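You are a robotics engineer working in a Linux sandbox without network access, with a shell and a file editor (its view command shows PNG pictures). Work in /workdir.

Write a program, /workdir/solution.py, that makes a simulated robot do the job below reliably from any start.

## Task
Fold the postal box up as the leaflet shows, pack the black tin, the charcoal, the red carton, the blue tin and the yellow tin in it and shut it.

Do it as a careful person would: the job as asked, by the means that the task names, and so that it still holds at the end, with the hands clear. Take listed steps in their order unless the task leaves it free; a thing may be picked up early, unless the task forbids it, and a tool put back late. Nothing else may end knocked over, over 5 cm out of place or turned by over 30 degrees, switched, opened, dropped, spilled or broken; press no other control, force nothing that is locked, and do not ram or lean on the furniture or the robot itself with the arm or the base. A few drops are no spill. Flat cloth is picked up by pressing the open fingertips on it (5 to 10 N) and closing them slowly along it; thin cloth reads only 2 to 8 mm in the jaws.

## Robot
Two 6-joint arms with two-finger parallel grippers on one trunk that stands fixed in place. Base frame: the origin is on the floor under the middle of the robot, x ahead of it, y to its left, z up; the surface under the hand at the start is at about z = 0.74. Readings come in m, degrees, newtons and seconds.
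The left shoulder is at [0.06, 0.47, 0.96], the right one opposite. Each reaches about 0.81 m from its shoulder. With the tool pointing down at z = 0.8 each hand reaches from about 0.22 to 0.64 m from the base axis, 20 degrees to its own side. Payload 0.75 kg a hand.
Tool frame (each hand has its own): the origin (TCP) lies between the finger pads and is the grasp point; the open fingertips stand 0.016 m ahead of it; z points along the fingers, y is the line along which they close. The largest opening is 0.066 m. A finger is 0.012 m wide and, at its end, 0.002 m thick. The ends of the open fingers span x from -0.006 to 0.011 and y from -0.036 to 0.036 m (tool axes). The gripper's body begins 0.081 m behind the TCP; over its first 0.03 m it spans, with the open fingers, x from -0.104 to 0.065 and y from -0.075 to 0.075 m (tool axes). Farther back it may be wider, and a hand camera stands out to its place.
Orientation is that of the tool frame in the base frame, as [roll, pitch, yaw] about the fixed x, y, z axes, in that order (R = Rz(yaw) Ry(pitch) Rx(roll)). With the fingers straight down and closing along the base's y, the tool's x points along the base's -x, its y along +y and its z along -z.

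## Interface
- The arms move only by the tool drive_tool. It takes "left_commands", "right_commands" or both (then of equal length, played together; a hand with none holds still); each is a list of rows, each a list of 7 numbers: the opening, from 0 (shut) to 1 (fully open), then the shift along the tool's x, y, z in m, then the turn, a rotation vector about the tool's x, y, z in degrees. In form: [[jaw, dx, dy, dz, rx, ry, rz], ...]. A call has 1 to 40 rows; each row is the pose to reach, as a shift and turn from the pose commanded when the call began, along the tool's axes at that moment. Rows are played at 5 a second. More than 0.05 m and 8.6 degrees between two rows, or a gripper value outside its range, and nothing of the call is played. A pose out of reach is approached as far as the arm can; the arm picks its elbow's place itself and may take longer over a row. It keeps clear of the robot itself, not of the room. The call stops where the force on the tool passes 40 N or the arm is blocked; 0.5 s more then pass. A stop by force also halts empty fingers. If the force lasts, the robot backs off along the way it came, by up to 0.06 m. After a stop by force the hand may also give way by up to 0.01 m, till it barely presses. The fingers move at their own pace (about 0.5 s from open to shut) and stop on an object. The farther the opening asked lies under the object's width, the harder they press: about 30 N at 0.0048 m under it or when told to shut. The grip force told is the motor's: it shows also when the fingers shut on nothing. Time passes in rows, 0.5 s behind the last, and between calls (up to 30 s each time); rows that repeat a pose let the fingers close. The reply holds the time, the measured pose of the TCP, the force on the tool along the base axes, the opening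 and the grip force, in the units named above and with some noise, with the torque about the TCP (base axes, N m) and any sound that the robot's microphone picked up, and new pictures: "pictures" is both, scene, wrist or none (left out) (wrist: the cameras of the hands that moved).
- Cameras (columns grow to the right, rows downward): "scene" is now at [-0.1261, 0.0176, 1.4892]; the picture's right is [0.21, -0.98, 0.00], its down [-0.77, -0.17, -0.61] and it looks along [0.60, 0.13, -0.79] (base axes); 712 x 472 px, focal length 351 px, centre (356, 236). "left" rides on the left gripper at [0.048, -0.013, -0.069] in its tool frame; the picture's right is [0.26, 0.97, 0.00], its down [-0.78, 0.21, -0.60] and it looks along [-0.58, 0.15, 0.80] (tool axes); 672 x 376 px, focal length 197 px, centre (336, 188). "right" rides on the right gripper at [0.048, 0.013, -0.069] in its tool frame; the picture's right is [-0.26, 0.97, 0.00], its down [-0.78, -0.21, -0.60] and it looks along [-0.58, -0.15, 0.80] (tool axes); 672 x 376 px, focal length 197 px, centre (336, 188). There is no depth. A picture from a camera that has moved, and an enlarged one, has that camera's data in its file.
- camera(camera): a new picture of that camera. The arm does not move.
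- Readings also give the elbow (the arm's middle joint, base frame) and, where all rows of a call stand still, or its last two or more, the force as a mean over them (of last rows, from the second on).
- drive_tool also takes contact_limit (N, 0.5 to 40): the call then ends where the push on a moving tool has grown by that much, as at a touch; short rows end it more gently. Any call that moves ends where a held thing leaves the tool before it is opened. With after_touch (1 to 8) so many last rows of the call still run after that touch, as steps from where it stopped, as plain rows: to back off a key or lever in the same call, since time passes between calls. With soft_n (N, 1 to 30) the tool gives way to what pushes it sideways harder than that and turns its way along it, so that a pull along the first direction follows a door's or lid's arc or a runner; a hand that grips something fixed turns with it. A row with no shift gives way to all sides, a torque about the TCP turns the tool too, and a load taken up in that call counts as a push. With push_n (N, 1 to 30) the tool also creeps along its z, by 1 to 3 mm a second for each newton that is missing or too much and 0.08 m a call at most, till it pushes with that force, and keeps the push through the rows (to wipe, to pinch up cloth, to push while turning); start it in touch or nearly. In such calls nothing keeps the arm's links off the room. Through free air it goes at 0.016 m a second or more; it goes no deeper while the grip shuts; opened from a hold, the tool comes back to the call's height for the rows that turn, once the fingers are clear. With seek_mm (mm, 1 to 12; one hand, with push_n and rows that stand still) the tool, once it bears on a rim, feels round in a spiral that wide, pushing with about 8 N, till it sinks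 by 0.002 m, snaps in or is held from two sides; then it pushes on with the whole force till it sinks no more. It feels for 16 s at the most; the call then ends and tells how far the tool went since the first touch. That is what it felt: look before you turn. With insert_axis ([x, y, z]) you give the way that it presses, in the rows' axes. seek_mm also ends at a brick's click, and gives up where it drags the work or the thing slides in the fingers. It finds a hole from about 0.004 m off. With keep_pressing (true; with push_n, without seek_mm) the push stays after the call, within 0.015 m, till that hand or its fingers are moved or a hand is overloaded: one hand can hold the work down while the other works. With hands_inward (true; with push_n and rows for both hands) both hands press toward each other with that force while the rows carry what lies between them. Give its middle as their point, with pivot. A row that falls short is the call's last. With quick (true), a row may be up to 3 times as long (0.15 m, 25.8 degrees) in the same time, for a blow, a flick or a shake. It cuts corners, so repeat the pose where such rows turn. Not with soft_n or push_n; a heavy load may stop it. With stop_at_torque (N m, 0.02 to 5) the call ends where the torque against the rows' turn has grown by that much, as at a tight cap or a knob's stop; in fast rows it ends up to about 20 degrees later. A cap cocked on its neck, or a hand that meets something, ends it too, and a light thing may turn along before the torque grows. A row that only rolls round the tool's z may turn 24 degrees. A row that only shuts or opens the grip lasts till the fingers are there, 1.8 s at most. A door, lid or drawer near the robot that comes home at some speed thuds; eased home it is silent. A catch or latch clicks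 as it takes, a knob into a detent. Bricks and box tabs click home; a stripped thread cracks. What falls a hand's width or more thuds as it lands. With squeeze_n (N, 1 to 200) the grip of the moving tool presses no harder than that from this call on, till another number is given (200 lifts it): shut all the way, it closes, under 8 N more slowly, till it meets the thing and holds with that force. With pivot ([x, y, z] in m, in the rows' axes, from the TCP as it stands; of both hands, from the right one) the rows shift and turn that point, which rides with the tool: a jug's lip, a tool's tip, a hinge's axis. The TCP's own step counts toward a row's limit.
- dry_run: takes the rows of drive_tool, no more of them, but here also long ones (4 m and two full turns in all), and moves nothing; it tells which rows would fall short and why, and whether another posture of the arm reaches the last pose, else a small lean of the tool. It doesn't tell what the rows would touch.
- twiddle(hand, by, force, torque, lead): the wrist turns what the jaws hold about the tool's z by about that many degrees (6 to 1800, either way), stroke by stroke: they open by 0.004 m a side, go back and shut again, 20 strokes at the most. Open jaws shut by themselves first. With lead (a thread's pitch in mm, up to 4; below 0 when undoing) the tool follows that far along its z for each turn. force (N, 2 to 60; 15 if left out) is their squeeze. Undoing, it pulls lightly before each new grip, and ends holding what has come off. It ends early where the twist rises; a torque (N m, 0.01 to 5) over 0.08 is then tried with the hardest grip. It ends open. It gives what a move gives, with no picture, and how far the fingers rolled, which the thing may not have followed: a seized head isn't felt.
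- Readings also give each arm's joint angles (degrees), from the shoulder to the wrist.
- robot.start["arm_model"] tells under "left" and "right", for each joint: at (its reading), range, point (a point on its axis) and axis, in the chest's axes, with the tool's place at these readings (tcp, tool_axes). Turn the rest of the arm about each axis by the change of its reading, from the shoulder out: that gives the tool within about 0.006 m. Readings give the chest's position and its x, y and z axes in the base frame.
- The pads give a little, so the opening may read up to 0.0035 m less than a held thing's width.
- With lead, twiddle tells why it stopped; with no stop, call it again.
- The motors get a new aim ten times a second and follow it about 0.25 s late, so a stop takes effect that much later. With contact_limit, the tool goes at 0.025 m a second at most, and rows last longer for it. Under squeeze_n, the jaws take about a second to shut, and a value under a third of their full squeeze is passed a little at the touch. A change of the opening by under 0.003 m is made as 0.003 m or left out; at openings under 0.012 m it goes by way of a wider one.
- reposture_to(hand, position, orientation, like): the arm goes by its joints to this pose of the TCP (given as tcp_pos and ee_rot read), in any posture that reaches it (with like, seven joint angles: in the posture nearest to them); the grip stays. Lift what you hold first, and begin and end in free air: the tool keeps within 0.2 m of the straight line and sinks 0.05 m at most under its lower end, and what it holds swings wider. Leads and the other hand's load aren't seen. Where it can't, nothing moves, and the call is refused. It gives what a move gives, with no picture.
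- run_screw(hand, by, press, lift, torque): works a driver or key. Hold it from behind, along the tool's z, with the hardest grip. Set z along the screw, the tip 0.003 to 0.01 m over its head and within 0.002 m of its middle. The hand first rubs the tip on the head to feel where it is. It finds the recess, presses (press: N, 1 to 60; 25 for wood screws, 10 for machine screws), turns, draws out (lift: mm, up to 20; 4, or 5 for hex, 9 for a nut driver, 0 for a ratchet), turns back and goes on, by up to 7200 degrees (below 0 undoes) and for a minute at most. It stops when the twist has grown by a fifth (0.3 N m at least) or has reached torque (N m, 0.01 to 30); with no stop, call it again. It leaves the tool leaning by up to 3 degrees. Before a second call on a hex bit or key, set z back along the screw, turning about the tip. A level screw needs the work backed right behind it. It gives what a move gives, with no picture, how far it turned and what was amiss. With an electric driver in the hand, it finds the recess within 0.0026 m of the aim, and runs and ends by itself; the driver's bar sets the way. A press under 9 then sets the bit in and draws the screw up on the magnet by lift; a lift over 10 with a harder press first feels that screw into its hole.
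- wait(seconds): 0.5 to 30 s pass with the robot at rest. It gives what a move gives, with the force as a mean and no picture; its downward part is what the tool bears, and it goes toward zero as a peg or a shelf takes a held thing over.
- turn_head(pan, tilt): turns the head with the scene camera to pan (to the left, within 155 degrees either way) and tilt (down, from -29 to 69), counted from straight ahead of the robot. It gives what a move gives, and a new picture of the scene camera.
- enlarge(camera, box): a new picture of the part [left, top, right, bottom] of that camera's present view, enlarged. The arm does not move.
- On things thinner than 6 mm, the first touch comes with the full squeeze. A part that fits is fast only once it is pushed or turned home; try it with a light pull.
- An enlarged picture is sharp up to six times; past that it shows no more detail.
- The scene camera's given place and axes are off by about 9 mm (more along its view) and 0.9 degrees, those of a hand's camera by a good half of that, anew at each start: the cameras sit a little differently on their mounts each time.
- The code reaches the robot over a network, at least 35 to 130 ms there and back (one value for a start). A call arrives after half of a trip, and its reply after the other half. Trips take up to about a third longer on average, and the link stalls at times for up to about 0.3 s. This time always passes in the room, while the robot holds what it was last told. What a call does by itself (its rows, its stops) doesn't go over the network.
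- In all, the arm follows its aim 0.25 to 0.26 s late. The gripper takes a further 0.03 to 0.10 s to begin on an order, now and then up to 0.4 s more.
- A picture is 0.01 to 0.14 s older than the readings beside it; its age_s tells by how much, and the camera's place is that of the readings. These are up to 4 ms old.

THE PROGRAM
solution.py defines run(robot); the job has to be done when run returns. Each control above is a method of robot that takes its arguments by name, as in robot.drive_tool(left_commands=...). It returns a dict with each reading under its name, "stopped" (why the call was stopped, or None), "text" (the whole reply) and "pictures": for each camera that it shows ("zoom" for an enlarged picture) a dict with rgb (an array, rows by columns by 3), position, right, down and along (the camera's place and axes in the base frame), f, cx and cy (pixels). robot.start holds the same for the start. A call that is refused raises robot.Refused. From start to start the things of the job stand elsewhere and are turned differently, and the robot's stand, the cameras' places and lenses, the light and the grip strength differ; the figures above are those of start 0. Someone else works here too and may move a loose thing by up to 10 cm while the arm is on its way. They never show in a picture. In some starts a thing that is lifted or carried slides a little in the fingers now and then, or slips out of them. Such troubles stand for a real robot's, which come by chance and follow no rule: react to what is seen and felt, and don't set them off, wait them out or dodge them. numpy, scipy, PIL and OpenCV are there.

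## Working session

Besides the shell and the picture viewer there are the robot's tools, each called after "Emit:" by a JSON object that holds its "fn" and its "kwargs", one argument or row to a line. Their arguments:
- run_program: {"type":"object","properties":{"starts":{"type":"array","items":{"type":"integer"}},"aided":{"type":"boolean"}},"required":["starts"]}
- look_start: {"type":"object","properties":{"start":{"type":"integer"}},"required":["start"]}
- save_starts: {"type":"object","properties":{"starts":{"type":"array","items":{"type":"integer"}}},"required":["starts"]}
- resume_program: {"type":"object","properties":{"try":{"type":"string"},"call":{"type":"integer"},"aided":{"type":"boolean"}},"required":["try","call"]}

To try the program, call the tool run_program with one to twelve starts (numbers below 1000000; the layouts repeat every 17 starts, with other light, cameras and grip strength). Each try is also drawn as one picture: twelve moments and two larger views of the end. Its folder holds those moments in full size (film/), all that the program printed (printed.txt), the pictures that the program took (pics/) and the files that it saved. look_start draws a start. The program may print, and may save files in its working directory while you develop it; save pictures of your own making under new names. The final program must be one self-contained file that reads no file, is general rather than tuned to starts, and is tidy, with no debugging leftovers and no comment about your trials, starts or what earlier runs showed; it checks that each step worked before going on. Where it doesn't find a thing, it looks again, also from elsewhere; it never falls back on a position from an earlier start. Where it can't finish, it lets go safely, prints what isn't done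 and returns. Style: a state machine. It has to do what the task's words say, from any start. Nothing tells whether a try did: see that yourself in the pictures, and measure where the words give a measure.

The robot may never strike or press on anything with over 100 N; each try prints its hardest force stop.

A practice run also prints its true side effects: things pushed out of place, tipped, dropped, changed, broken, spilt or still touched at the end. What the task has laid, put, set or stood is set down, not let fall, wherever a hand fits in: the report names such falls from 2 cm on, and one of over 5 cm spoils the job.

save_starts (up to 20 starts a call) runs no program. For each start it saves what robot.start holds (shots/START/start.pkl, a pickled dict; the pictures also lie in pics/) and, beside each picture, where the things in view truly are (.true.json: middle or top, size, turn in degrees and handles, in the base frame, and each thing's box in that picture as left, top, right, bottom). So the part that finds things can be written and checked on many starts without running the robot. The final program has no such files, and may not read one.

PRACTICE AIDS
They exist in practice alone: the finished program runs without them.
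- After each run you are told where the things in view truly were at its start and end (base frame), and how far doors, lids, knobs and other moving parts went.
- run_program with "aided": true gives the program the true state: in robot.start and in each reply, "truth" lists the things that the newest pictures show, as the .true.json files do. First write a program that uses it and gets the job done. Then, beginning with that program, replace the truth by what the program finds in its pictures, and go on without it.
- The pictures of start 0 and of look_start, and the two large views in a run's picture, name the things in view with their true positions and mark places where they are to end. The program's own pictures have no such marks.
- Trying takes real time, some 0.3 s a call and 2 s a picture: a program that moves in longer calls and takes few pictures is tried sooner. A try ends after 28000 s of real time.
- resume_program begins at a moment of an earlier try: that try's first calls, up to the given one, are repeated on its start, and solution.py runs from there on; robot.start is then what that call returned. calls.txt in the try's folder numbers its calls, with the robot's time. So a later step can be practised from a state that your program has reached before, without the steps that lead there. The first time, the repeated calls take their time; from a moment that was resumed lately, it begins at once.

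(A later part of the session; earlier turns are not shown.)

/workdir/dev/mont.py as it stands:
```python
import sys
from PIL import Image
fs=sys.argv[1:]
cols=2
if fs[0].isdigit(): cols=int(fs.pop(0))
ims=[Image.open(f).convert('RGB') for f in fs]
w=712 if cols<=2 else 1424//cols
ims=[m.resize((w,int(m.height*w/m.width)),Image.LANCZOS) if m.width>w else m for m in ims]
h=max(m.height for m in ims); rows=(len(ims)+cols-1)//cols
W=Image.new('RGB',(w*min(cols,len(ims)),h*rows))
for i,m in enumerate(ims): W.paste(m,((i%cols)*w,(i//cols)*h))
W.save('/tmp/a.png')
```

Emit:
{"fn": "run_program", "kwargs": {
  "starts": [105],
  "aided": true
}}

```text
start 105: the program ran to its end; ended at 163 s after 151 calls; force stops 0; side effects: none; picture: runs/092_start105/film.png
truly, at the start (base frame, m): postal box middle [0.441, -0.194, 0.742], turned -150.0 degrees; black tin middle [0.546, 0.134, 0.758], turned -84.0 degrees; postal box inside top [0.442, -0.195, 0.743], turned -150.0 degrees; charcoal middle [0.471, 0.135, 0.758], turned -91.0 degrees; red carton middle [0.406, 0.135, 0.757], turned -98.0 degrees; blue tin middle [0.342, 0.172, 0.758], turned -91.0 degrees; yellow tin middle [0.311, 0.102, 0.758], turned -91.0 degrees; order board middle [0.426, 0.135, 0.744], turned -91.0 degrees; picture ledge middle [0.505, 0.272, 0.748], turned 0.0 degrees; top rail middle [0.35, 0.35, 0.746], turned -90.0 degrees; easel upright middle [0.506, 0.363, 0.749], turned -90.0 degrees; postal box right front ear middle [0.283, -0.162, 0.742], turned to -0.0 degrees (shut 90.0, open 0.0); postal box inner wall middle [0.36, -0.056, 0.742], turned to 0.0 degrees (shut 90.0, open 0.0); postal box left front ear middle [0.49, -0.04, 0.742], turned to -0.0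 degrees (shut 90.0, open 0.0); postal box wall top middle [0.373, -0.079, 0.742], turned to 0.0 degrees (shut 90.0, open 0.0); easel foot middle [0.5, 0.42, 0.766], turned -90.0 degrees
truly, at the end (base frame, m): postal box middle [0.439, -0.195, 0.742], turned -150.0 degrees; black tin middle [0.546, 0.134, 0.758], turned -84.0 degrees; postal box inside top [0.44, -0.197, 0.743], turned -150.0 degrees; charcoal middle [0.471, 0.135, 0.758], turned -91.0 degrees; red carton middle [0.406, 0.135, 0.757], turned -98.0 degrees; blue tin middle [0.342, 0.172, 0.758], turned -91.0 degrees; yellow tin middle [0.311, 0.102, 0.758], turned -91.0 degrees; ledge peg middle [0.334, 0.49, 0.747], turned -90.0 degrees; wing nut middle [0.335, 0.542, 0.749], turned -90.0 degrees; top rail middle [0.35, 0.35, 0.746], turned -90.0 degrees; folded yellow painting shirt middle [0.46, -0.625, 0.771], turned -89.0 degrees; wing nut middle [0.335, 0.608, 0.749], turned -90.0 degrees; folded yellow painting shirt middle [0.47, -0.621, 0.75], turned -91.0 degrees; ledge peg middle [0.334, 0.66, 0.747], turned -90.0 degrees; easel foot middle [0.5, 0.42, 0.766], turned -90.0 degrees; postal box right lid wing middle [0.447, -0.432, 0.742], turned to 0.0 degrees (shut 90.0, open 0.0)
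truly, parts that move: postal box right front ear turns from 90 (shut) to 0 (open) degrees: -0 at the start, -0 to -0 on the way, 0 at the end; postal box inner wall turns from 90 (shut) to 0 (open) degrees: 0 at the start, 0 to 0 on the way, 0 at the end; postal box left front ear turns from 90 (shut) to 0 (open) degrees: -0 at the start, -0 to -0 on the way, -0 at the end; postal box wall top turns from 90 (shut) to 0 (open) degrees: 0 at the start, 0 to 0 on the way, -0 at the end; postal box right lid wing turns from 90 (shut) to 0 (open) degrees: 0 at the start, 0 to 0 on the way, 0 at the end; postal box left back ear turns from 90 (shut) to 0 (open) degrees: 0 at the start, 0 to 0 on the way, 0 at the end; postal box back wall turns from 90 (shut) to 0 (open) degrees: 0 at the start, 0 to 0.1 on the way, 0 at the end; postal box left lid wing turns from 90 (shut) to 0 (open) degrees: 0 at the start, 0 to 0 on the way, 0 at the end
calls 151 t=163 last: bend the near side; again: {('move', 'bend the near side'): 5, 'recover': 4}
   move_box bend the near side: the fingers missed the ear
   move_box bend the near side: the fingers missed the ear
   move_box bend the near side: the fingers missed the ear
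   move_box bend the near side: the fingers missed the ear
```

```bash
cd /workdir; cut -c1-220 runs/092_start105/log.txt | head -70; cat src/f_sides.py; ls runs/092_start105/pics | grep png | tail -14
```

```text
   set by [ 0.4459 -0.2027  0.74  ] [ 0.4459 -0.2027  0.74  ] [ 0.03    0.0054 -0.0204] [-0.3379  0.2398 -1.3295]
[5]   survey 0.99 t=5.3 true [0.441, -0.194] -150, est [ 0.446 -0.203] -151.0
     fits black tin [0.   0.45 0.84]
   black tin [0.56  0.117 0.748] yaw -175 err [ 14.1 -17.3 -10. ] -1 tilt 0
   charcoal [0.485 0.121 0.748] yaw 177 err [ 14.3 -13.8 -10. ] -2 tilt 0
     fits red carton [0.   0.43 0.87 0.67]
   red carton [0.42  0.124 0.748] yaw 169 err [ 14.4 -11.1  -9. ] -3 tilt 0
     fits blue tin [0.   0.3  0.81]
   blue tin [0.356 0.16  0.748] yaw -180 err [ 14.2 -11.8 -10. ] 1 tilt 0
     fits yellow tin [0.   0.34 0.81]
   yellow tin [0.324 0.093 0.748] yaw -180 err [ 12.8  -9.  -10. ] 1 tilt 0
agree [0.91 0.94 0.95 0.94 0.94 0.96 0.97 0.95 0.95 0.85 0.92 0.93 0.97 0.89]
   set by [ 0.4458 -0.2027  0.74  ] [ 0.4443 -0.1993  0.74  ] [ 0.0248 -0.001  -0.0196] [-0.4184  0.2918 -0.1532]
[53]   survey 0.99 t=46.4 true [0.441, -0.194] -150, est [ 0.444 -0.199] -149.8
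agree [0.9  0.85 0.8  0.77 0.81 0.92 0.93 0.91 0.88 0.87 0.94 0.93]
     fits black tin [0.   0.4  0.83]
   black tin [0.551 0.123 0.748] yaw -173 err [  5.2 -11.1 -10. ] 1 tilt 0
     fits charcoal [0.   0.51 0.89 0.67]
   charcoal [0.477 0.124 0.748] yaw 179 err [  5.6 -10.9 -10. ] -0 tilt 0
   red carton [0.411 0.125 0.748] yaw 174 err [ 5.2 -9.8 -9. ] 2 tilt 0
     fits blue tin [0.   0.36 0.14 0.01 0.11 0.   0.  ]
     fits blue tin [0.   0.37 0.81]
   blue tin [0.347 0.162 0.748] yaw -180 err [  4.8  -9.9 -10. ] 1 tilt 0
     fits yellow tin [0.   0.41 0.81]
   yellow tin [0.316 0.094 0.748] yaw -180 err [  4.9  -7.7 -10. ] 1 tilt 0
[95] == fold lift the back ear of the near side
     landed [-1.5  0.4 -2.3] r err [0. 0. 0.] [0. 0. 0.] F [-3.7, -3.0, 22.4] w 0.0658 0.1
     level [ 0.3 65.7 -2.3] r err [-0.6  0.   0.1] [-0.1 -0.4  0.1] F [-3.9, 0.6, 21.4] w 0.0659 0.0
     closed r err [-0.9  0.2 -0.1] [-0.2 -0.1 -0. ] F [2.7, 0.6, 12.9] w 0.061 9.0
     up r err [-8.  -2.5 -9.8] [ 0.3  1.2 -1.7] F [-1.5, -5.0, 12.3] w 0.0288 0.1
[108]   survey 0.96 t=110.8 true [0.439, -0.195] -150, est [ 0.443 -0.201] -150.5, earNb=/27
[108] == fold bend the near side
[108] == move_box bend the near side
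     ear gripped r err [-2.1 -0.8 -1.5] [-0.2  0.5  0.2] F [-7.1, -2.7, 2.9] w 0.0101 0.0
   SETBACK the fingers missed the ear ['state:2674', 'move_box:2509', 'carry_by_ear:2250', 'take_ear:1415']
setback: the fingers missed the ear
[111] == recover 
[118]   survey 0.96 t=124.0 true [0.439, -0.195] -150, est [ 0.443 -0.201] -150.5
[119] == fold bend the near side
[119] == move_box bend the near side
     ear gripped r err [ 0.   0.6 -0.6] [ 0.2 -0.  -0.4] F [2.0, 1.8, 1.6] w 0.0097 0.0
   SETBACK the fingers missed the ear ['state:2674', 'move_box:2509', 'carry_by_ear:2250', 'take_ear:1415']
setback: the fingers missed the ear
[122] == recover 
[128]   survey 0.96 t=136.3 true [0.439, -0.195] -150, est [ 0.443 -0.201] -150.5
[129] == fold bend the near side
[129] == move_box bend the near side
     ear gripped r err [2.  1.  0.4] [ 0.2 -0.2  0. ] F [8.8, 3.7, -5.8] w 0.0095 0.0
   SETBACK the fingers missed the ear ['state:2674', 'move_box:2509', 'carry_by_ear:2250', 'take_ear:1415']
setback: the fingers missed the ear
[132] == recover 
[138]   survey 0.96 t=148.6 true [0.439, -0.195] -150, est [ 0.443 -0.201] -150.5
[139] == fold bend the near side
[139] == move_box bend the near side
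     ear gripped r err [-0.6  0.2 -1.4] [ 0.   0.1 -0.2] F [2.5, 1.3, 2.4] w 0.0091 0.1
   SETBACK the fingers missed the ear ['state:2674', 'move_box:2509', 'carry_by_ear:2250', 'take_ear:1415']
setback: the fingers missed the ear
[142] == recover 
[148]   survey 0.96 t=160.9 true [0.439, -0.195] -150, est [ 0.443 -0.201] -150.5
[149] == fold bend the near side
[149] == move_box bend the near side
[149] == give_up 
not done: folding the box up, packing the black tin, packing the charcoal, packing the red carton, packing the blue tin, packing the yellow tin, shutting the lid
calls 151 t=163 last: bend the near side; again: {('move', 'bend the near side'): 5, 'recover': 4}


# ---------------------------------------------------------------- the sides
# A flat side offers no hold. One finger pins it beside its back ear while the other bows that ear up;
# the raised ear is a handle to bend the side up a little; then the side can be pinched and folded over.

EAR_LENGTH = 0.0546
PIN_FORCE = 22
LOWEST_LEAN, OVERFOLD = 143, 155
EAR_LIFT_PITCHES = 0, -8, -14, -20, -26
WRENCH_PITCHES = 0, 10, 20, 30
PINCH_POSES = [(lean, pitch) for lean in (25, 20) for pitch in (0, 10, 20, 30, 40)]


def land_on_card(arm, finger=0):
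    tip = arm.land(finger)
    if tip[2] > TABLE + CARD + 0.01:
        raise Setback('something lies on the card')
    return tip


def ear_lift_way(box, s, pitch, lean, opening=OPEN, force=0, ask=None, pin=None):
    """The front finger on the side next to its back ear, the other one beyond that ear's end."""
    pin = box(s * 0.123, EAR_Y + EAR_LENGTH - 0.0615, CARD) if pin is None else pin
    return tip_way(pin, tool_axes(-box.y, lean, pitch), opening, 1, -force * Z, ask)


def ear_lift_ways(box, s, pitch):
    return [shifted(ear_lift_way(box, s, pitch, -5), 0.04 * Z), ear_lift_way(box, s, pitch, 5, force=PIN_FORCE),
            shifted(ear_lift_way(box, s, pitch, -49, 0.056, PIN_FORCE), -0.01 * box.y)]


def plan_lift(s, rig, box):
    return s, rig.right.first_that_fits(lambda a: ear_lift_ways(box, s, a), EAR_LIFT_PITCHES)


def lift_ear(rig, s, pitch):
    arm, box = rig.right, rig.box
    top, *rest = ear_lift_ways(box, s, pitch)
    arm.jump(top, rest, camera=box.x)
    arm.move(top, shifted(ear_lift_way(box, s, pitch, -4), 0.008 * Z), step=0.015)
    pin = land_on_card(arm, 1)
    show(arm, 'landed %s' % ((pin - box(s * 0.123, EAR_Y + EAR_LENGTH - 0.0615, CARD)) @ box.R * 1000).round(1))
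    level = math.degrees(math.asin((CARD - 0.0004) / OPEN))

    def way(lean, opening=OPEN, force=PIN_FORCE, ask=None):
        return ear_lift_way(box, s, pitch, lean, opening, force, ask, pin)

    arm.move(way(-3, force=8), way(-1, force=14), way(1, force=20), way(level), way(level))
    show(arm, 'level %s' % ((arm.tip(-1) - pin) @ box.R * 1000).round(1))
    arm.move(*[way(level, w, ask=0.03) for w in (0.064, 0.063, 0.062, 0.062, 0.062, 0.062)], squeeze_n=9)
    show(arm, 'closed')
    gap = arm.opening + 0.0015 - EAR_LENGTH
    if not 0.003 < gap < 0.012:
        raise Setback('the finger missed the end of the ear')

    def raised(angle, opening=None, force=PIN_FORCE, ask=0.03):
        along, up = gap + EAR_LENGTH * cos(angle), EAR_LENGTH * sin(angle)
        return way(level - 1 - math.degrees(math.atan2(up, along)), opening or math.hypot(along, up), force, ask)

    arm.move(*[raised(a) for a in steps(0, 24, 3)])
    arm.move(*[raised(a) for a in steps(24, 58, 4)], *[raised(58)] * 22)
    show(arm, 'up')
    arm.move(raised(58, force=10), *[shifted(raised(58, w, 0, OPEN), 0.004 * Z) for w in (0.062, OPEN, OPEN)])
    arm.move(*[shifted(raised(a, OPEN, 0, OPEN), h * Z) for a, h in
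               ((45, 0.004), (30, 0.005), (20, 0.008), (12, 0.014), (6, 0.025), (0, 0.06))], squeeze_n=200)


def wrench_way(box, s, pitch, angle, ask=0.01):
    """The raised back ear held by its two edges, and turned with the side about the side's crease."""
    ear, inward = box['ear', s, BACK], -s * box.x
    height = max(0.0075, CARD / 2 + 0.033 * sin(ear) - 0.010)
    grip = np.array([s * 0.1198, EAR_Y + 0.033 * cos(ear) - 0.008 * np.tan(np.radians(pitch)), height])
    hinge = box(s * HALF_X, grip[1], CARD / 2)
    fold = turn(np.cross(Z, inward), angle)
    return tip_way(hinge + fold @ (box(*grip) - hinge), tool_axes(inward, -angle, s * pitch), 0.043, ask=ask)


def wrench_ways(box, s, pitch):
    return [shifted(wrench_way(box, s, pitch, box['side', s], OPEN), 0.06 * Z),
            wrench_way(box, s, pitch, box['side', s]), wrench_way(box, s, pitch, 58)]


def take_ear(arm, box, s, pitch, then):
    top, low, _ = wrench_ways(box, s, pitch)
    arm.jump(top, [low, *then])
    arm.move(top, low._replace(opening=OPEN), step=0.02)
    arm.grip(low.opening, 6)
    show(arm, 'ear gripped')
    if not 0.036 < arm.opening < 0.046:
        raise Setback('the fingers missed the ear')


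def leave_ear(arm):
    arm.grip(0.054)
    arm.shift(-0.07 * arm.way.R[:, 2])


def plan_wrench(s, rig, box):
    return s, rig.right.first_that_fits(lambda a: wrench_ways(box, s, a), WRENCH_PITCHES)


def wrench_side(rig, s, pitch):
    arm, box = rig.right, rig.box
    ways = [wrench_way(box, s, pitch, a) for a in steps(box['side', s], 60, 4)]
    take_ear(arm, box, s, pitch, ways[-2:-1])
    arm.move(*ways, *ways[-1:] * 30)
    show(arm, 'wrenched')
    arm.move(*[wrench_way(box, s, pitch, a) for a in steps(60, 33, 6)])
    leave_ear(arm)


def wall_way(box, s, angle, pitch, y=0.03, height=0.016, opening=0.0, force=0):
    """The side between the fingers while it stands at this angle."""
    inward = -s * box.x
    fold = turn(np.cross(Z, inward), angle - 90)
    return tip_way(box(s * HALF_X, y, CARD / 2) + fold @ Z * height, fold @ tool_axes(inward, 0, s * pitch), opening,
                   force=-force * Z)


def pinch_ways(box, s, lean, pitch):
    """The outer finger goes in under the leaning side; then the jaws close while they rise with its rim."""
    inward, start = -s * box.x, box['side', s]
    R = tool_axes(inward, lean, s * pitch)
    down = unit(R[:, 2] - box.y * (R[:, 2] @ box.y))

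    def rim(angle):
        return box(s * (HALF_X + WALL * cos(angle) + CARD / 2 * sin(angle)), 0.03, CARD / 2 + WALL * sin(angle))

    def way(angle, depth, slack):
        gap = reach * np.tan(np.radians(max(0, 90 - lean - angle))) + CARD
        return tip_way(rim(angle) + down * depth - inward * slack / 2, R, gap + slack, -1,
                       ask=gap + slack - CARD * (slack < 0.003))

    reach = min(0.031, (rim(start)[2] - TABLE - 0.004) / cos(lean))
    return ([way(start, d, slack) for d, slack in ((-0.03, 0.022), (0, 0.018), (reach, 0.014), (reach, 0.014),
                                                   (reach, 0.014), (reach, 0.008), (reach, 0.004))]
            + [way(a, reach, 0) for a in (start, *steps(start, 90 - lean, 2.5))])


def overfold_way(box, s, angle, pitch, height=0.016):
    """A raised back ear stands on the back wall like a foot till the side leans far enough to flatten it."""
    foot = EAR_LENGTH * sin(max(0, box['ear', s, BACK])) * np.interp(angle, (90, 126, 144), (0, 0.6, 0))
    return shifted(wall_way(box, s, angle, pitch, height=height, force=np.interp(angle, (126, 144), (0, 4))), foot * Z)


def press_way(box, s, angle, pitch, ask=0.0):
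    """The side pinched near its rim. Where the hand can lean no farther, the outer fingertip presses the side on."""
    spot = box.but({('side', s): angle}).on(('side', s), s * (HALF_X + 0.031), 0.03, -CARD / 2)
    gap = np.interp(angle, (LOWEST_LEAN, 152), (CARD, 0.009))
    return tip_way(spot, wall_way(box, s, min(angle, LOWEST_LEAN), pitch).R, gap, -1,
                   -np.interp(angle, (135, OVERFOLD), (0, 16)) * Z, gap if angle > LOWEST_LEAN else ask)


def fold_side_ways(box, s, far, lean, pitch):
    return (pinch_ways(box, s, min(lean, 90 - box['side', s]), pitch)
            + [overfold_way(box, s, a, pitch) for a in (90, far)])


def plan_side(s, rig, box):
    """A side that lies low can only be pinched near its rim, which is enough to raise it for a second, deep pinch."""
    far = LOWEST_LEAN if box['side', s] > 42 else 98

    def ways(pose):
        return fold_side_ways(box, s, far, *pose) + [press_way(box, s, OVERFOLD, pose[1])] * (far == LOWEST_LEAN)

    return s, far, *rig.right.first_that_fits(ways, PINCH_POSES)


def fold_side(rig, s, far, lean, pitch):
    arm, box = rig.right, rig.box
    ways = fold_side_ways(box, s, far, lean, pitch)
    arm.jump(ways[0], ways[1:], camera=box.y)
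    arm.move(*ways[:7], step=0.015)
    show(arm, 'deep')
    arm.move(*ways[7:-2])
    pinch(arm, 'side')
    start = max(90 - lean, box['side', s])
    height = max(0.016, (arm.tip()[2] - TABLE - CARD / 2) / sin(start))
    arm.move(*[overfold_way(box, s, a, pitch, height) for a in steps(start, far, 2.5)])
    rig.call('wait', seconds=2 if far == LOWEST_LEAN else 7)
    show(arm, 'held')
    arm.move(*[wall_way(box, s, a, pitch, height=height) for a in steps(far, max(0.56 * far, start), 6)])
    if far == LOWEST_LEAN:
        press_side(arm, box, s, pitch)
    arm.grip(0.024)
    arm.shift(0.03 * Z - 0.04 * arm.way.R[:, 2])


def press_side(arm, box, s, pitch):
    """Card keeps three fifths of a fold. A side that leans out holds its ears too high for the front wall's top."""
    arm.grip(0.02)
    arm.move(*[wall_way(box, s, 80, pitch, height=0.031, opening=0.02)] * 3)
    pinch(arm, 'side')
    arm.move(*[press_way(box, s, a, pitch) for a in (*steps(80, 135, 5), *steps(135, OVERFOLD, 1.25))])
    arm.rig.call('wait', seconds=7)
    show(arm, 'pressed')
    arm.move(*[press_way(box, s, a, pitch) for a in (*steps(OVERFOLD, 135, 3), *steps(135, 91, 6))])


def hold_way(box, s, y, pitch, opening=0.0, rise=0.0, force=0):
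    """A standing side between the fingers."""
    way = wall_way(box, s, 90, pitch, y, 0.024, opening, force)
    return shifted(way, -rise * way.R[:, 2])


def pinch(arm, what):
    arm.grip(0, 4)
    if arm.opening < 0.0008:
        raise Setback(f'the fingers missed the {what}')


def take_side(arm, box, s, y, pitch, then=(), beside=None):
    top, low = (hold_way(box, s, y, pitch, 0.03, rise) for rise in (0.065, 0))
    arm.jump(top, flip=arm.best_flip([top, low, *then], beside=beside))
    arm.move(top, low, low, low, step=0.02)
    pinch(arm, 'side')


def leave_side(arm):
    arm.move(arm.way._replace(wrench=NO_WRENCH))
    arm.grip(0.024)
    arm.shift(-0.07 * arm.way.R[:, 2])
103_left.png
106_zoom.png
107_scene.png
108_zoom.png
109_zoom.png
126_zoom.png
138_zoom.png
139_zoom.png
149_zoom.png
150_zoom.png
161_zoom.png
162_zoom.png
172_zoom.png
173_zoom.png
```

```bash
cd /workdir && cat src/l_move.py
```

```text
# ------------------------------------------------------------ moving the box
# Each fold is within the arms' reach only at some places, so the right hand slides the box there first.

PLACES = np.array(list(itertools.product(np.arange(0.33, 0.5, 0.0125), np.arange(-0.3, 0, 0.008), range(150, 211, 6))))

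# Where a step is best done; how near the box may come to other things there, and how far it may overhang the table.
Place = namedtuple('Place', 'x y yaw margin overhang', defaults=[0.008, 0.004])


def overhang(rig, box):
    return rig.table.edge - box.place('floor', PANELS['floor'].outline)[:, 0].min()


def slide(box, goal):
    """The box at small steps on its way to another place."""
    change = {'x': goal['x'] - box['x'], 'y': goal['y'] - box['y'], 'yaw': wrap(goal['yaw'] - box['yaw'])}
    size = max(math.hypot(change['x'], change['y']) / 0.01, abs(change['yaw']) / 3, 1)
    return [box.but({name: box[name] + t * d for name, d in change.items()}) for t in steps(0, 1, 1 / size)]


def drag_way(box, y, force=0):
    return tip_way(box(0, y, CARD), tool_axes(box.y), 0, force=-force * Z)


def carry_by_side(rig, goal, *grasp):
    arm, box = rig.right, rig.box
    take_side(arm, box, *grasp, [hold_way(goal, *grasp)])
    arm.move(*[hold_way(b, *grasp) for b in slide(box, goal)])
    leave_side(arm)


def carry_by_ear(rig, goal, s, pitch):
    arm, box = rig.right, rig.box
    ways = [wrench_way(b, s, pitch, box['side', s]) for b in slide(box, goal)]
    take_ear(arm, box, s, pitch, ways[-1:])
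    arm.move(*ways)
    leave_ear(arm)


def drag(rig, goal, y):
    """Slide the blank, without turning it, under the tips of the shut fingers."""
    arm, box = rig.right, rig.box
    anchor(arm, [shifted(drag_way(box, y), h * Z) for h in (0.07, 0.009)] + [drag_way(box, y, 9)], None)
    arm.move(*[shifted(arm.way, b.centre - box.centre) for b in slide(box, goal)])
    lift_anchor(arm)


def plan_move(rig, box, goal):
    """The way to move the box, and its arguments: by a standing side, by a raised ear, or by the floor."""
    ends = box, goal
    for s, y, pitch in itertools.product((NEAR, FAR), (0.03, -0.03), (0, 15, 30)):
        if box['side', s] > 70 and rig.right.can([hold_way(b, s, y, pitch, rise=h) for b in ends for h in (0, 0.065)]):
            return carry_by_side, s, y, pitch
    for s, pitch in itertools.product((NEAR, FAR), WRENCH_PITCHES):
        if (box['side', s] < 42 and box['ear', s, BACK] > 15
                and rig.right.can([way for b in ends for way in wrench_ways(b, s, pitch)[:2]])):
            return carry_by_ear, s, pitch
    for y in (0.04, 0.0) if abs(wrap(goal['yaw'] - box['yaw'])) < 0.1 and box['front'] < 30 else ():
        if rig.right.can([shifted(drag_way(b, y, 9), h * Z) for b in ends for h in (0, 0.07)]):
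            return drag, y
    raise Setback('the box offers no hold')


def choose_place(rig, liked, plan):
    """The free place nearest to the liked one at which a plan can be made, and how to get the box there."""
    box = rig.box
    outline = box.local(np.vstack([box.place(name, rim[0][::2]) for name, rim in RIMS.items()]))

    def room(b):
        return min(rig.gap(b.place('floor', outline)) - liked.margin, liked.overhang - overhang(rig, b))

    def works(b):
        with suppress(Setback):
            return plan(rig, b)

    turnable = any(box['side', s] > 70 or box['side', s] < 42 and box['ear', s, BACK] > 15 for s in (NEAR, FAR))
    places = PLACES if turnable else np.unique(PLACES * (1, 1, 0) + (0, 0, box['yaw'] % 360), axis=0)
    places = places[np.argsort(np.linalg.norm((places - liked[:3]) / (0.01, 0.015, 4), axis=1))]
    least, fallback, tried = min(-0.004, room(box) - 0.002), None, 0
    for goal in (box.but(dict(zip(('x', 'y', 'yaw'), place))) for place in places):
        if room(goal) < 0:
            continue
        tried += 1
        if tried > (60 if fallback else 1200):
            break
        if works(goal) and min(map(room, slide(box, goal))) >= least:
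            with suppress(Setback):
                move = goal, *plan_move(rig, box, goal)
                fallback = fallback or move
                if all(works(goal.but({'x': goal['x'] + dx, 'y': goal['y'] + dy}))
                       for dx, dy in ((0.005, -0.004), (-0.005, 0.004), (0.004, 0.005), (-0.004, -0.005))):
                    return move
    if fallback is None:
        raise Setback('there is no room for the next fold')
    return fallback
```

```bash
cd /workdir && P=runs/092_start105/pics; python3 dev/mont.py $P/109_zoom.png $P/126_zoom.png $P/139_zoom.png runs/091_start105/pics/124_zoom.png; cat src/b_arm.py
```

```text
# -------------------------------------------------------------------- arms

class Setback(Exception):
    """A step went wrong; the hands have to get clear and the step be tried again."""


# A waypoint: tool position and axes, opening to ask for, the wrench the tool is to exert,
# and whether it is meant to go in among the things on the table.
Way = namedtuple('Way', 'p R opening wrench picking', defaults=[False])
NO_WRENCH = np.zeros(6)
FLIPS = np.eye(3), turn(Z, 180)


def tool_axes(across, lean=0.0, pitch=0.0):
    """Fingers down and closing along `across`; the tips lean that way and pitch to its left."""
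    y = unit(across)
    R = np.column_stack([np.cross(y, -Z), y, -Z])
    return turn(np.cross(y, Z), lean) @ turn(y, pitch) @ R


def tip_way(point, R, opening, finger=0, force=None, ask=None):
    """Waypoint with the tip of one finger (-1 or 1 along the tool's y; 0: between them) at a point."""
    offset = R @ (TIP + Y * finger * opening / 2)
    wrench = NO_WRENCH if force is None else np.r_[force, np.cross(offset, force)]
    return Way(np.asarray(point, float) - offset, R, opening if ask is None else ask, wrench)


def outward(hand, p):
    return unit((p - SHOULDER[hand]) * (1, 1, 0))


def camera_axes(picture):
    return np.column_stack([picture['right'], picture['down'], picture['along']])


def shifted(way, d):
    return way._replace(p=way.p + d)


def between(a, b, n):
    """Waypoints at n even steps from one (left out) to another."""
    v = to_rotvec(a.R.T @ b.R)
    return [a._replace(p=a.p + t * (b.p - a.p), R=a.R @ from_rotvec(t * v), wrench=a.wrench + t * (b.wrench - a.wrench),
                       opening=a.opening + t * (b.opening - a.opening)) for t in np.arange(1, n + 1) / n]


class Arm:
    """One arm. Its soft joints trail their aim, so each aim is led by the expected lag.

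    Waypoints are true poses; `errors` holds how the arm and its camera differ from their readings.
    They are given for a tool whose y axis may point either way along the closing line;
    `flip` tells which of the two the wrist really takes.
    """

    # Joint offsets (6), shift (3) and tilt (2) of the shoulder, stretch of the links, camera's turn (3) and shift (3).
    ERROR_SPREAD = np.array([0.6, 1, 1, 2, 3, 2, *[0.008] * 3, 0.4, 0.4, 0.012, *[0.4] * 3, *[0.006] * 3])

    def __init__(self, rig, hand):
        self.rig, self.hand = rig, hand
        self.errors = np.zeros(len(self.ERROR_SPREAD))
        self.flip, self.grey = np.eye(3), GREY
        self.aim = self.read()
        self.load = np.zeros(6)
        self.way = Way(*self.aim, self.opening, NO_WRENCH)

    def reading(self, name):
        return self.rig.readings[self.hand + '_' + name]

    def read(self):
        return (np.array(self.reading('tcp_pos')),
                Rotation.from_euler('xyz', self.reading('ee_rot'), degrees=True).as_matrix())

    @property
    def other(self):
        return self.rig.left if self is self.rig.right else self.rig.right

    @property
    def opening(self):
        return self.reading('width')

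    @property
    def joints(self):
        return inverse(self.hand, *self.read(), np.delete(self.reading('joint angles'), 2))

    def pose_at(self, q, errors=None):
        """Where the tool truly is when the joints read q."""
        e = self.errors if errors is None else errors
        p, R = forward(self.hand, q + e[:6])
        shoulder, tilt = SHOULDER[self.hand], turn(X, e[9]) @ turn(Y, e[10])
        wrist = shoulder + e[6:9] + tilt @ (p - R[:, 2] * HAND - shoulder) * (1 + e[11])
        return wrist + tilt @ R[:, 2] * HAND, tilt @ R

    def joints_for(self, way, near=None, flip=None):
        """What the joints read when the tool is truly at the waypoint."""
        e, R = self.errors, way.R @ (self.flip if flip is None else flip)
        shoulder, tilt = SHOULDER[self.hand], turn(X, e[9]) @ turn(Y, e[10])
        wrist = way.p + way.R @ TIP - R @ (TIP + Z * HAND)
        wrist, R = shoulder + tilt.T @ (wrist - shoulder - e[6:9]) / (1 + e[11]), tilt.T @ R
        return inverse(self.hand, wrist + R[:, 2] * HAND, R, near) - e[:6]

    @property
    def here(self):
        """The measured pose as a waypoint."""
        p, R = self.pose_at(self.joints)
        return Way(p + R @ TIP - R @ self.flip @ TIP, R @ self.flip, self.way.opening, NO_WRENCH)

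    def tip(self, finger=0):
        p, R = self.here[:2]
        return p + R @ (TIP + Y * finger * self.opening / 2)

    def camera_pose(self, q, picture, errors=None):
        """The true place and axes of the hand's camera for a picture that was taken at q."""
        e = self.errors if errors is None else errors
        (p0, R0), (p, R) = forward(self.hand, q), self.pose_at(q, e)
        return (p + R @ (R0.T @ (picture['position'] - p0) + e[15:18]),
                R @ turn(X, e[12]) @ turn(Y, e[13]) @ turn(Z, e[14]) @ R0.T @ camera_axes(picture))

    def load_of(self, q, way):
        """How far the joints have to be aimed beyond q for the tool to exert the waypoint's wrench."""
        if not way.wrench.any():
            return np.zeros(6)
        return np.degrees(jacobian(self.hand, q).T @ way.wrench / JOINT_STIFFNESS)

    def strain(self, ways, flip, beside=None):
        """How near the waypoints come to the arm's limits, a straight wrist, the robot, the table and the other arm.

        Over 0 is too near. `beside` holds the other arm's body if that will not stay where it is now.
        """
        worst, q = -1e3, None
        beside = self.other.body(self.other.joints) if beside is None else beside
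        for way in ways:
            last, q = q, self.joints_for(way, None, flip)
            last = q if last is None else last
            worst = max(worst, (JOINT_RANGE[:, 0] - q).max(), (q - JOINT_RANGE[:, 1]).max(),
                        np.abs(q - last)[[3, 5]].max() - 190, STRAIGHT_WRIST - least_bend(last, q))
            if worst > 0:
                break
            aim = q + self.load_of(q, way)
            p, R = forward(self.hand, q)
            x, _, z = (p + HAND_POINTS @ R.T).T
            crowding = max(np.minimum(PLATE_EDGE - x, PLATE_TOP - z).max(), -self.rig.leeway(way, flip),
                           APART - cdist(self.body(q), beside).min())
            worst = max(worst, (JOINT_RANGE[:, 0] - aim).max(), (aim - JOINT_RANGE[:, 1]).max(), crowding * 1000)
            if worst > 0:
                break
        return worst

    def best_flip(self, ways, camera=None, beside=None):
        """The way round of the wrist for these waypoints; camera is the side for the hand's camera."""
        def cost(flip):
            side = 0 if camera is None else -25 * np.sign((ways[0].R @ flip)[:, 0] @ camera)
            roll = max(abs(self.joints_for(w, None, flip)[5]) for w in ways)
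            return 1000 * (self.strain(ways, flip, beside) > 0) + 4 * side + roll
        return min(FLIPS, key=cost)

    def can(self, ways, beside=None):
        return any(self.strain(ways, flip, beside) <= 0 for flip in FLIPS)

    def first_that_fits(self, ways_for, options, beside=None):
        """The first of the options whose waypoints lie within the arm's reach."""
        for option in options:
            if self.can(ways_for(option), beside):
                return option
        raise Setback(f'out of the {self.hand} arm\'s reach')

    def body_along(self, ways, flip):
        return np.vstack([self.body(self.joints_for(way, None, flip)) for way in ways])

    def body(self, q):
        """Points on the hand and the forearm."""
        p, R = self.pose_at(q)
        m = MIRROR[self.hand]
        elbow = SHOULDER[self.hand] + turn(Z, m * q[0]) @ turn(Y, q[1]) @ UPPER_ARM
        return np.vstack([p + HAND_POINTS @ R.T, np.linspace(p - HAND * R[:, 2], elbow, 8)])

    def clearance(self, q0, q1):
        """The least room that the hand has on the joints' straight way between two postures."""
        swept = np.vstack([self.body(q) for q in np.linspace(q0, q1, 14)])
        return min(self.rig.room(swept).min(), cdist(swept, self.other.body(self.other.joints)).min() - APART)

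    def route(self, q0, q1):
        """Postures that lead from one to another, by way of higher ones where that gives more room."""
        def raised(q, h):
            p, R = self.pose_at(q)
            return self.joints_for(Way(p + h * (Z - 0.3 * outward(self.hand, p)), R, 0, NO_WRENCH), q, np.eye(3))

        def room(route):
            within = all(((JOINT_RANGE[:, 0] < q) & (q < JOINT_RANGE[:, 1])).all() for q in route[:-1])
            return min(0.02, *(self.clearance(a, b) for a, b in zip([q0] + route, route))) if within else -1

        routes = [[q1]] + [r for h in (0.06, 0.12, 0.18) for r in
                           ([raised(q0, h), q1], [raised(q1, h), q1], [raised(q0, h), raised(q1, h), q1])]
        enough = min(0.02, self.clearance(q0, q0), self.clearance(q1, q1)) - 0.002
        return next((r for r in routes if room(r) >= enough), None) or max(routes, key=room)

    def reposture(self, q, halvings=3):
        p, R = forward(self.hand, q)
        try:
            self.rig.call('reposture_to', hand=self.hand, position=p.tolist(), like=np.insert(q, 2, 0).tolist(),
                          orientation=Rotation.from_matrix(R).as_euler('xyz', degrees=True).tolist())
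            self.aim = p, R
        except Setback:
            if not halvings:
                raise
            self.reposture((self.joints + q) / 2, halvings - 1)
            self.reposture(q, halvings - 1)

    def jump(self, way, then=(), camera=None, flip=None):
        """Go by the joints to a waypoint in free air, in a planned posture or one that suits the waypoints after it."""
        if flip is None:
            flip = self.best_flip([way, *then], camera)
            if self.strain([way, *then], flip) > 0:
                raise Setback(f'out of the {self.hand} arm\'s reach')
        for q in self.route(self.joints, self.joints_for(way, None, flip)):
            self.reposture(q)
        self.flip, self.load = flip, np.zeros(6)
        self.rig.trail = [paths for paths in self.rig.trail if self not in paths]
        self.way = way._replace(opening=self.way.opening, wrench=NO_WRENCH)

    def park(self):
        """Go to where the arm hides nothing from the head's camera."""
        way = tip_way(PARKING[self.hand], tool_axes(Y), OPEN)
        if np.linalg.norm(self.way.p - way.p) > 0.01:
            self.jump(way)

    def settle(self):
        """After a stop, take the pose that the arm has got to as its aim."""
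        self.way, self.load = self.here, np.zeros(6)
        q = self.joints
        with suppress(Setback):
            self.reposture(q - joint_lag(self.hand, q)[0], 0)

    def let_go(self):
        """Set down what the fingers hold, open them and draw them back."""
        for move in (lambda: self.way.opening == 0 and self.opening > 0.014 and self.land(depth=0.1),
                     lambda: self.grip(min(OPEN, self.opening + 0.02), squeeze_n=200),
                     lambda: self.shift(0.04 * Z - 0.04 * self.way.R[:, 2])):
            with suppress(Setback):
                self.settle()
                move()

    def path(self, ways, step=0.03, twist=6.5):
        """The waypoints with more put between them, one for each row."""
        out, a = [], self.way
        for b in ways:
            rows = max(1, np.linalg.norm(b.p - a.p) / step, np.linalg.norm(to_rotvec(a.R.T @ b.R)) / twist)
            out += between(a, b, math.ceil(rows))
            a = b
        return out

    def lead(self, path):
        """The aims that make the arm follow a path."""
        q = self.joints
        aim = inverse(self.hand, *self.aim, q) - self.load
        aims = []
        for way in path:
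            goal = self.joints_for(way, q)
            sag, play = joint_lag(self.hand, goal)
            moving = np.clip(np.abs(goal - q) / 0.12, 0, 1)
            resting = np.clip(aim, goal - sag - play, goal - sag + play)
            aim = moving * (goal - sag + play * np.sign(goal - q)) + (1 - moving) * resting
            q = np.where(moving >= 1, goal, q)
            self.load = self.load_of(goal, way)
            aims.append((*forward(self.hand, aim + self.load), way.opening))
        self.way = path[-1]
        return aims

    def move(self, *ways, step=0.03, twist=6.5, **options):
        return self.rig.follow({self: self.path(ways, step, twist)}, **options)

    def shift(self, d, **options):
        return self.move(shifted(self.way, d), **options)

    def grip(self, opening, rows=3, **options):
        return self.move(*[self.way._replace(opening=opening)] * rows, **options)

    def lower(self, way, **options):
        """Go down gently to a waypoint that should be free."""
        self.move(way, way, step=0.007, **options)
        if self.here.p[2] - way.p[2] > 0.0045:
            raise Setback(f'something is in the way under the {self.hand} hand')

    def land(self, finger=0, depth=0.03):
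        """Lower the hand till a fingertip bears on something; returns where that tip is."""
        for _ in range(math.ceil(depth / 0.005)):
            before = self.tip(finger)[2]
            self.shift(-0.005 * Z, step=0.0025)
            if self.here.p[2] - self.way.p[2] > 0.003 and before - self.tip(finger)[2] < 0.0025:
                self.way = self.here
                return self.tip(finger)
        raise Setback('felt nothing under the finger')

    def press(self, force, finger=0):
        """Bear on the work with the fingertip where it stands."""
        way = tip_way(self.tip(finger), self.here.R, self.opening, finger, force, self.way.opening)
        self.move(way._replace(wrench=way.wrench / 2), way)


class Rig:
    """The robot with its two arms and its latest readings."""

    def __init__(self, robot):
        self.robot, self.readings = robot, robot.start
        self.left, self.right = Arm(self, 'left'), Arm(self, 'right')
        self.box, self.table, self.goods = None, None, {}
        self.trail, self.clicks = [], 0

    def call(self, name, **arguments):
        try:
            reply = getattr(self.robot, name)(**arguments)
        except self.robot.Refused as refusal:
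            raise Setback(f'{name} was refused: {refusal}')
        if 'left_tcp_pos' in reply:
            self.readings = reply
        self.clicks += sum(line.count('click') for line in reply['text'].splitlines() if 'heard' in line)
        self.note(name, reply)  # dev
        return reply

    def room(self, points):
        """How far each point is from the box, the things on the table and what stands behind them."""
        gap = points[:, 2] - TABLE - 0.03
        if self.table is not None:
            gap = np.minimum(gap, self.table.gap(points))
        return gap if self.box is None else np.minimum(gap, self.box.distance(points))

    def level_under(self, good):
        """What a good at this place stands on: another good, the box's floor, the board or the table."""
        for other in self.goods.values():
            if other.name != good.name and self.box.holds(other) and other.distance(good(0, 0, 0.005)[None])[0] < 0.008:
                return other['z'] + other.height
        if self.box.holds(good):
            return TABLE + CARD
        return TABLE if self.table is not None and self.table.apart[Table.cells(good.centre)] > 0 else BOARD

    def gap(self, points, picking=False):
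        """The least room between these points and the things on the table, the box left out."""
        low = points[points[:, 2] < TABLE + 0.06]
        goods = [good for good in self.goods.values() if len(low) and not picking and not self.box.holds(good)]
        return min([self.table.gap(points, picking).min()] + [good.distance(low).min() - 0.005 for good in goods])

    def leeway(self, way, flip):
        """The least room between a hand and the table with its things. Low fingertips need the table under them."""
        fingers = FINGERS - np.sign(FINGERS) * Y * (OPEN - way.opening) / 2
        points = way.p + np.vstack([HAND_BODY, fingers]) @ (way.R @ flip).T
        least = points[:len(HAND_CORNERS), 2].min() - TABLE - 0.004
        if self.table is None:
            return least
        tips = way.p + np.array([TIP + Y * side * way.opening / 2 for side in (-1, 1)]) @ way.R.T
        return min(least, self.gap(points, way.picking),
                   np.maximum(tips[:, 0] - self.table.edge - 0.008, tips[:, 2] - TABLE - 0.0035).min())

    def rows_for(self, paths):
        """The arms' aims for their paths, equal in number and no farther apart than rows may be."""
        n = max(len(path) for path in paths.values())
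        aims = {arm: [arm.aim] + arm.lead(path + path[-1:] * (n - len(path))) for arm, path in paths.items()}
        rows = {arm: [] for arm in paths}
        for k in range(n):
            moves = {arm: (a[k + 1][0] - a[k][0], to_rotvec(a[k][1].T @ a[k + 1][1])) for arm, a in aims.items()}
            parts = max(1, *(math.ceil(max(np.linalg.norm(d) / 0.049, np.linalg.norm(v) / 8.4))
                             for d, v in moves.values()))
            for arm, (d, v) in moves.items():
                p, R = aims[arm][k][:2]
                rows[arm] += [(p + d * i / parts, R @ from_rotvec(v * i / parts), aims[arm][k + 1][2])
                              for i in range(1, parts + 1)]
        return rows

    def follow(self, paths, carrying=False, **options):
        """Play the arms' paths together. Card that comes and goes between the fingers does not end them."""
        self.trail.append({arm: [arm.way, *path] for arm, path in paths.items()})
        rows, reply = self.rows_for(paths), None
        while any(rows.values()):
            commands = {}
            for arm, ahead in rows.items():
                p0, R0 = arm.aim
                commands[arm.hand + '_commands'] = [
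                    [float(np.clip(w / OPEN, 0, 1)), *(R0.T @ (p - p0)).tolist(), *to_rotvec(R0.T @ R).tolist()]
                    for p, R, w in ahead[:40]]
            reply = self.call('drive_tool', **commands, **options)
            stop, played = reply['stopped'] or '', 40
            if stop and (carrying or 'left the tool' not in stop) or 'out of reach' in reply['text']:
                raise Setback(stop or 'a hand fell short of its path')
            if stop:
                played = int(re.search(r'row (\d+)', stop)[1])
            for arm, ahead in rows.items():
                arm.aim = ahead[:played][-1][:2]
                if stop:
                    arm.reposture(inverse(arm.hand, *arm.aim, arm.joints), 0)
            rows = {arm: ahead[played:] for arm, ahead in rows.items()}
        return reply

    def back_out(self):
        """Take the hands back the way they came, which also sets down and lets go of what they hold."""
        trail, arms = self.trail, (self.left, self.right)
        for arm in arms:
            arm.settle()
        for paths in trail[-1:]:
            for arm, path in paths.items():
                del path[1 + min(range(len(path)), key=lambda k: np.linalg.norm(path[k].p - arm.way.p)):]
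        try:
            for paths in trail[::-1]:
                backward = {arm: [way._replace(wrench=NO_WRENCH) for way in path[::-1]] for arm, path in paths.items()}
                self.follow(backward, squeeze_n=200)
        except Setback:
            for arm in arms:
                arm.let_go()
        self.trail = []
```

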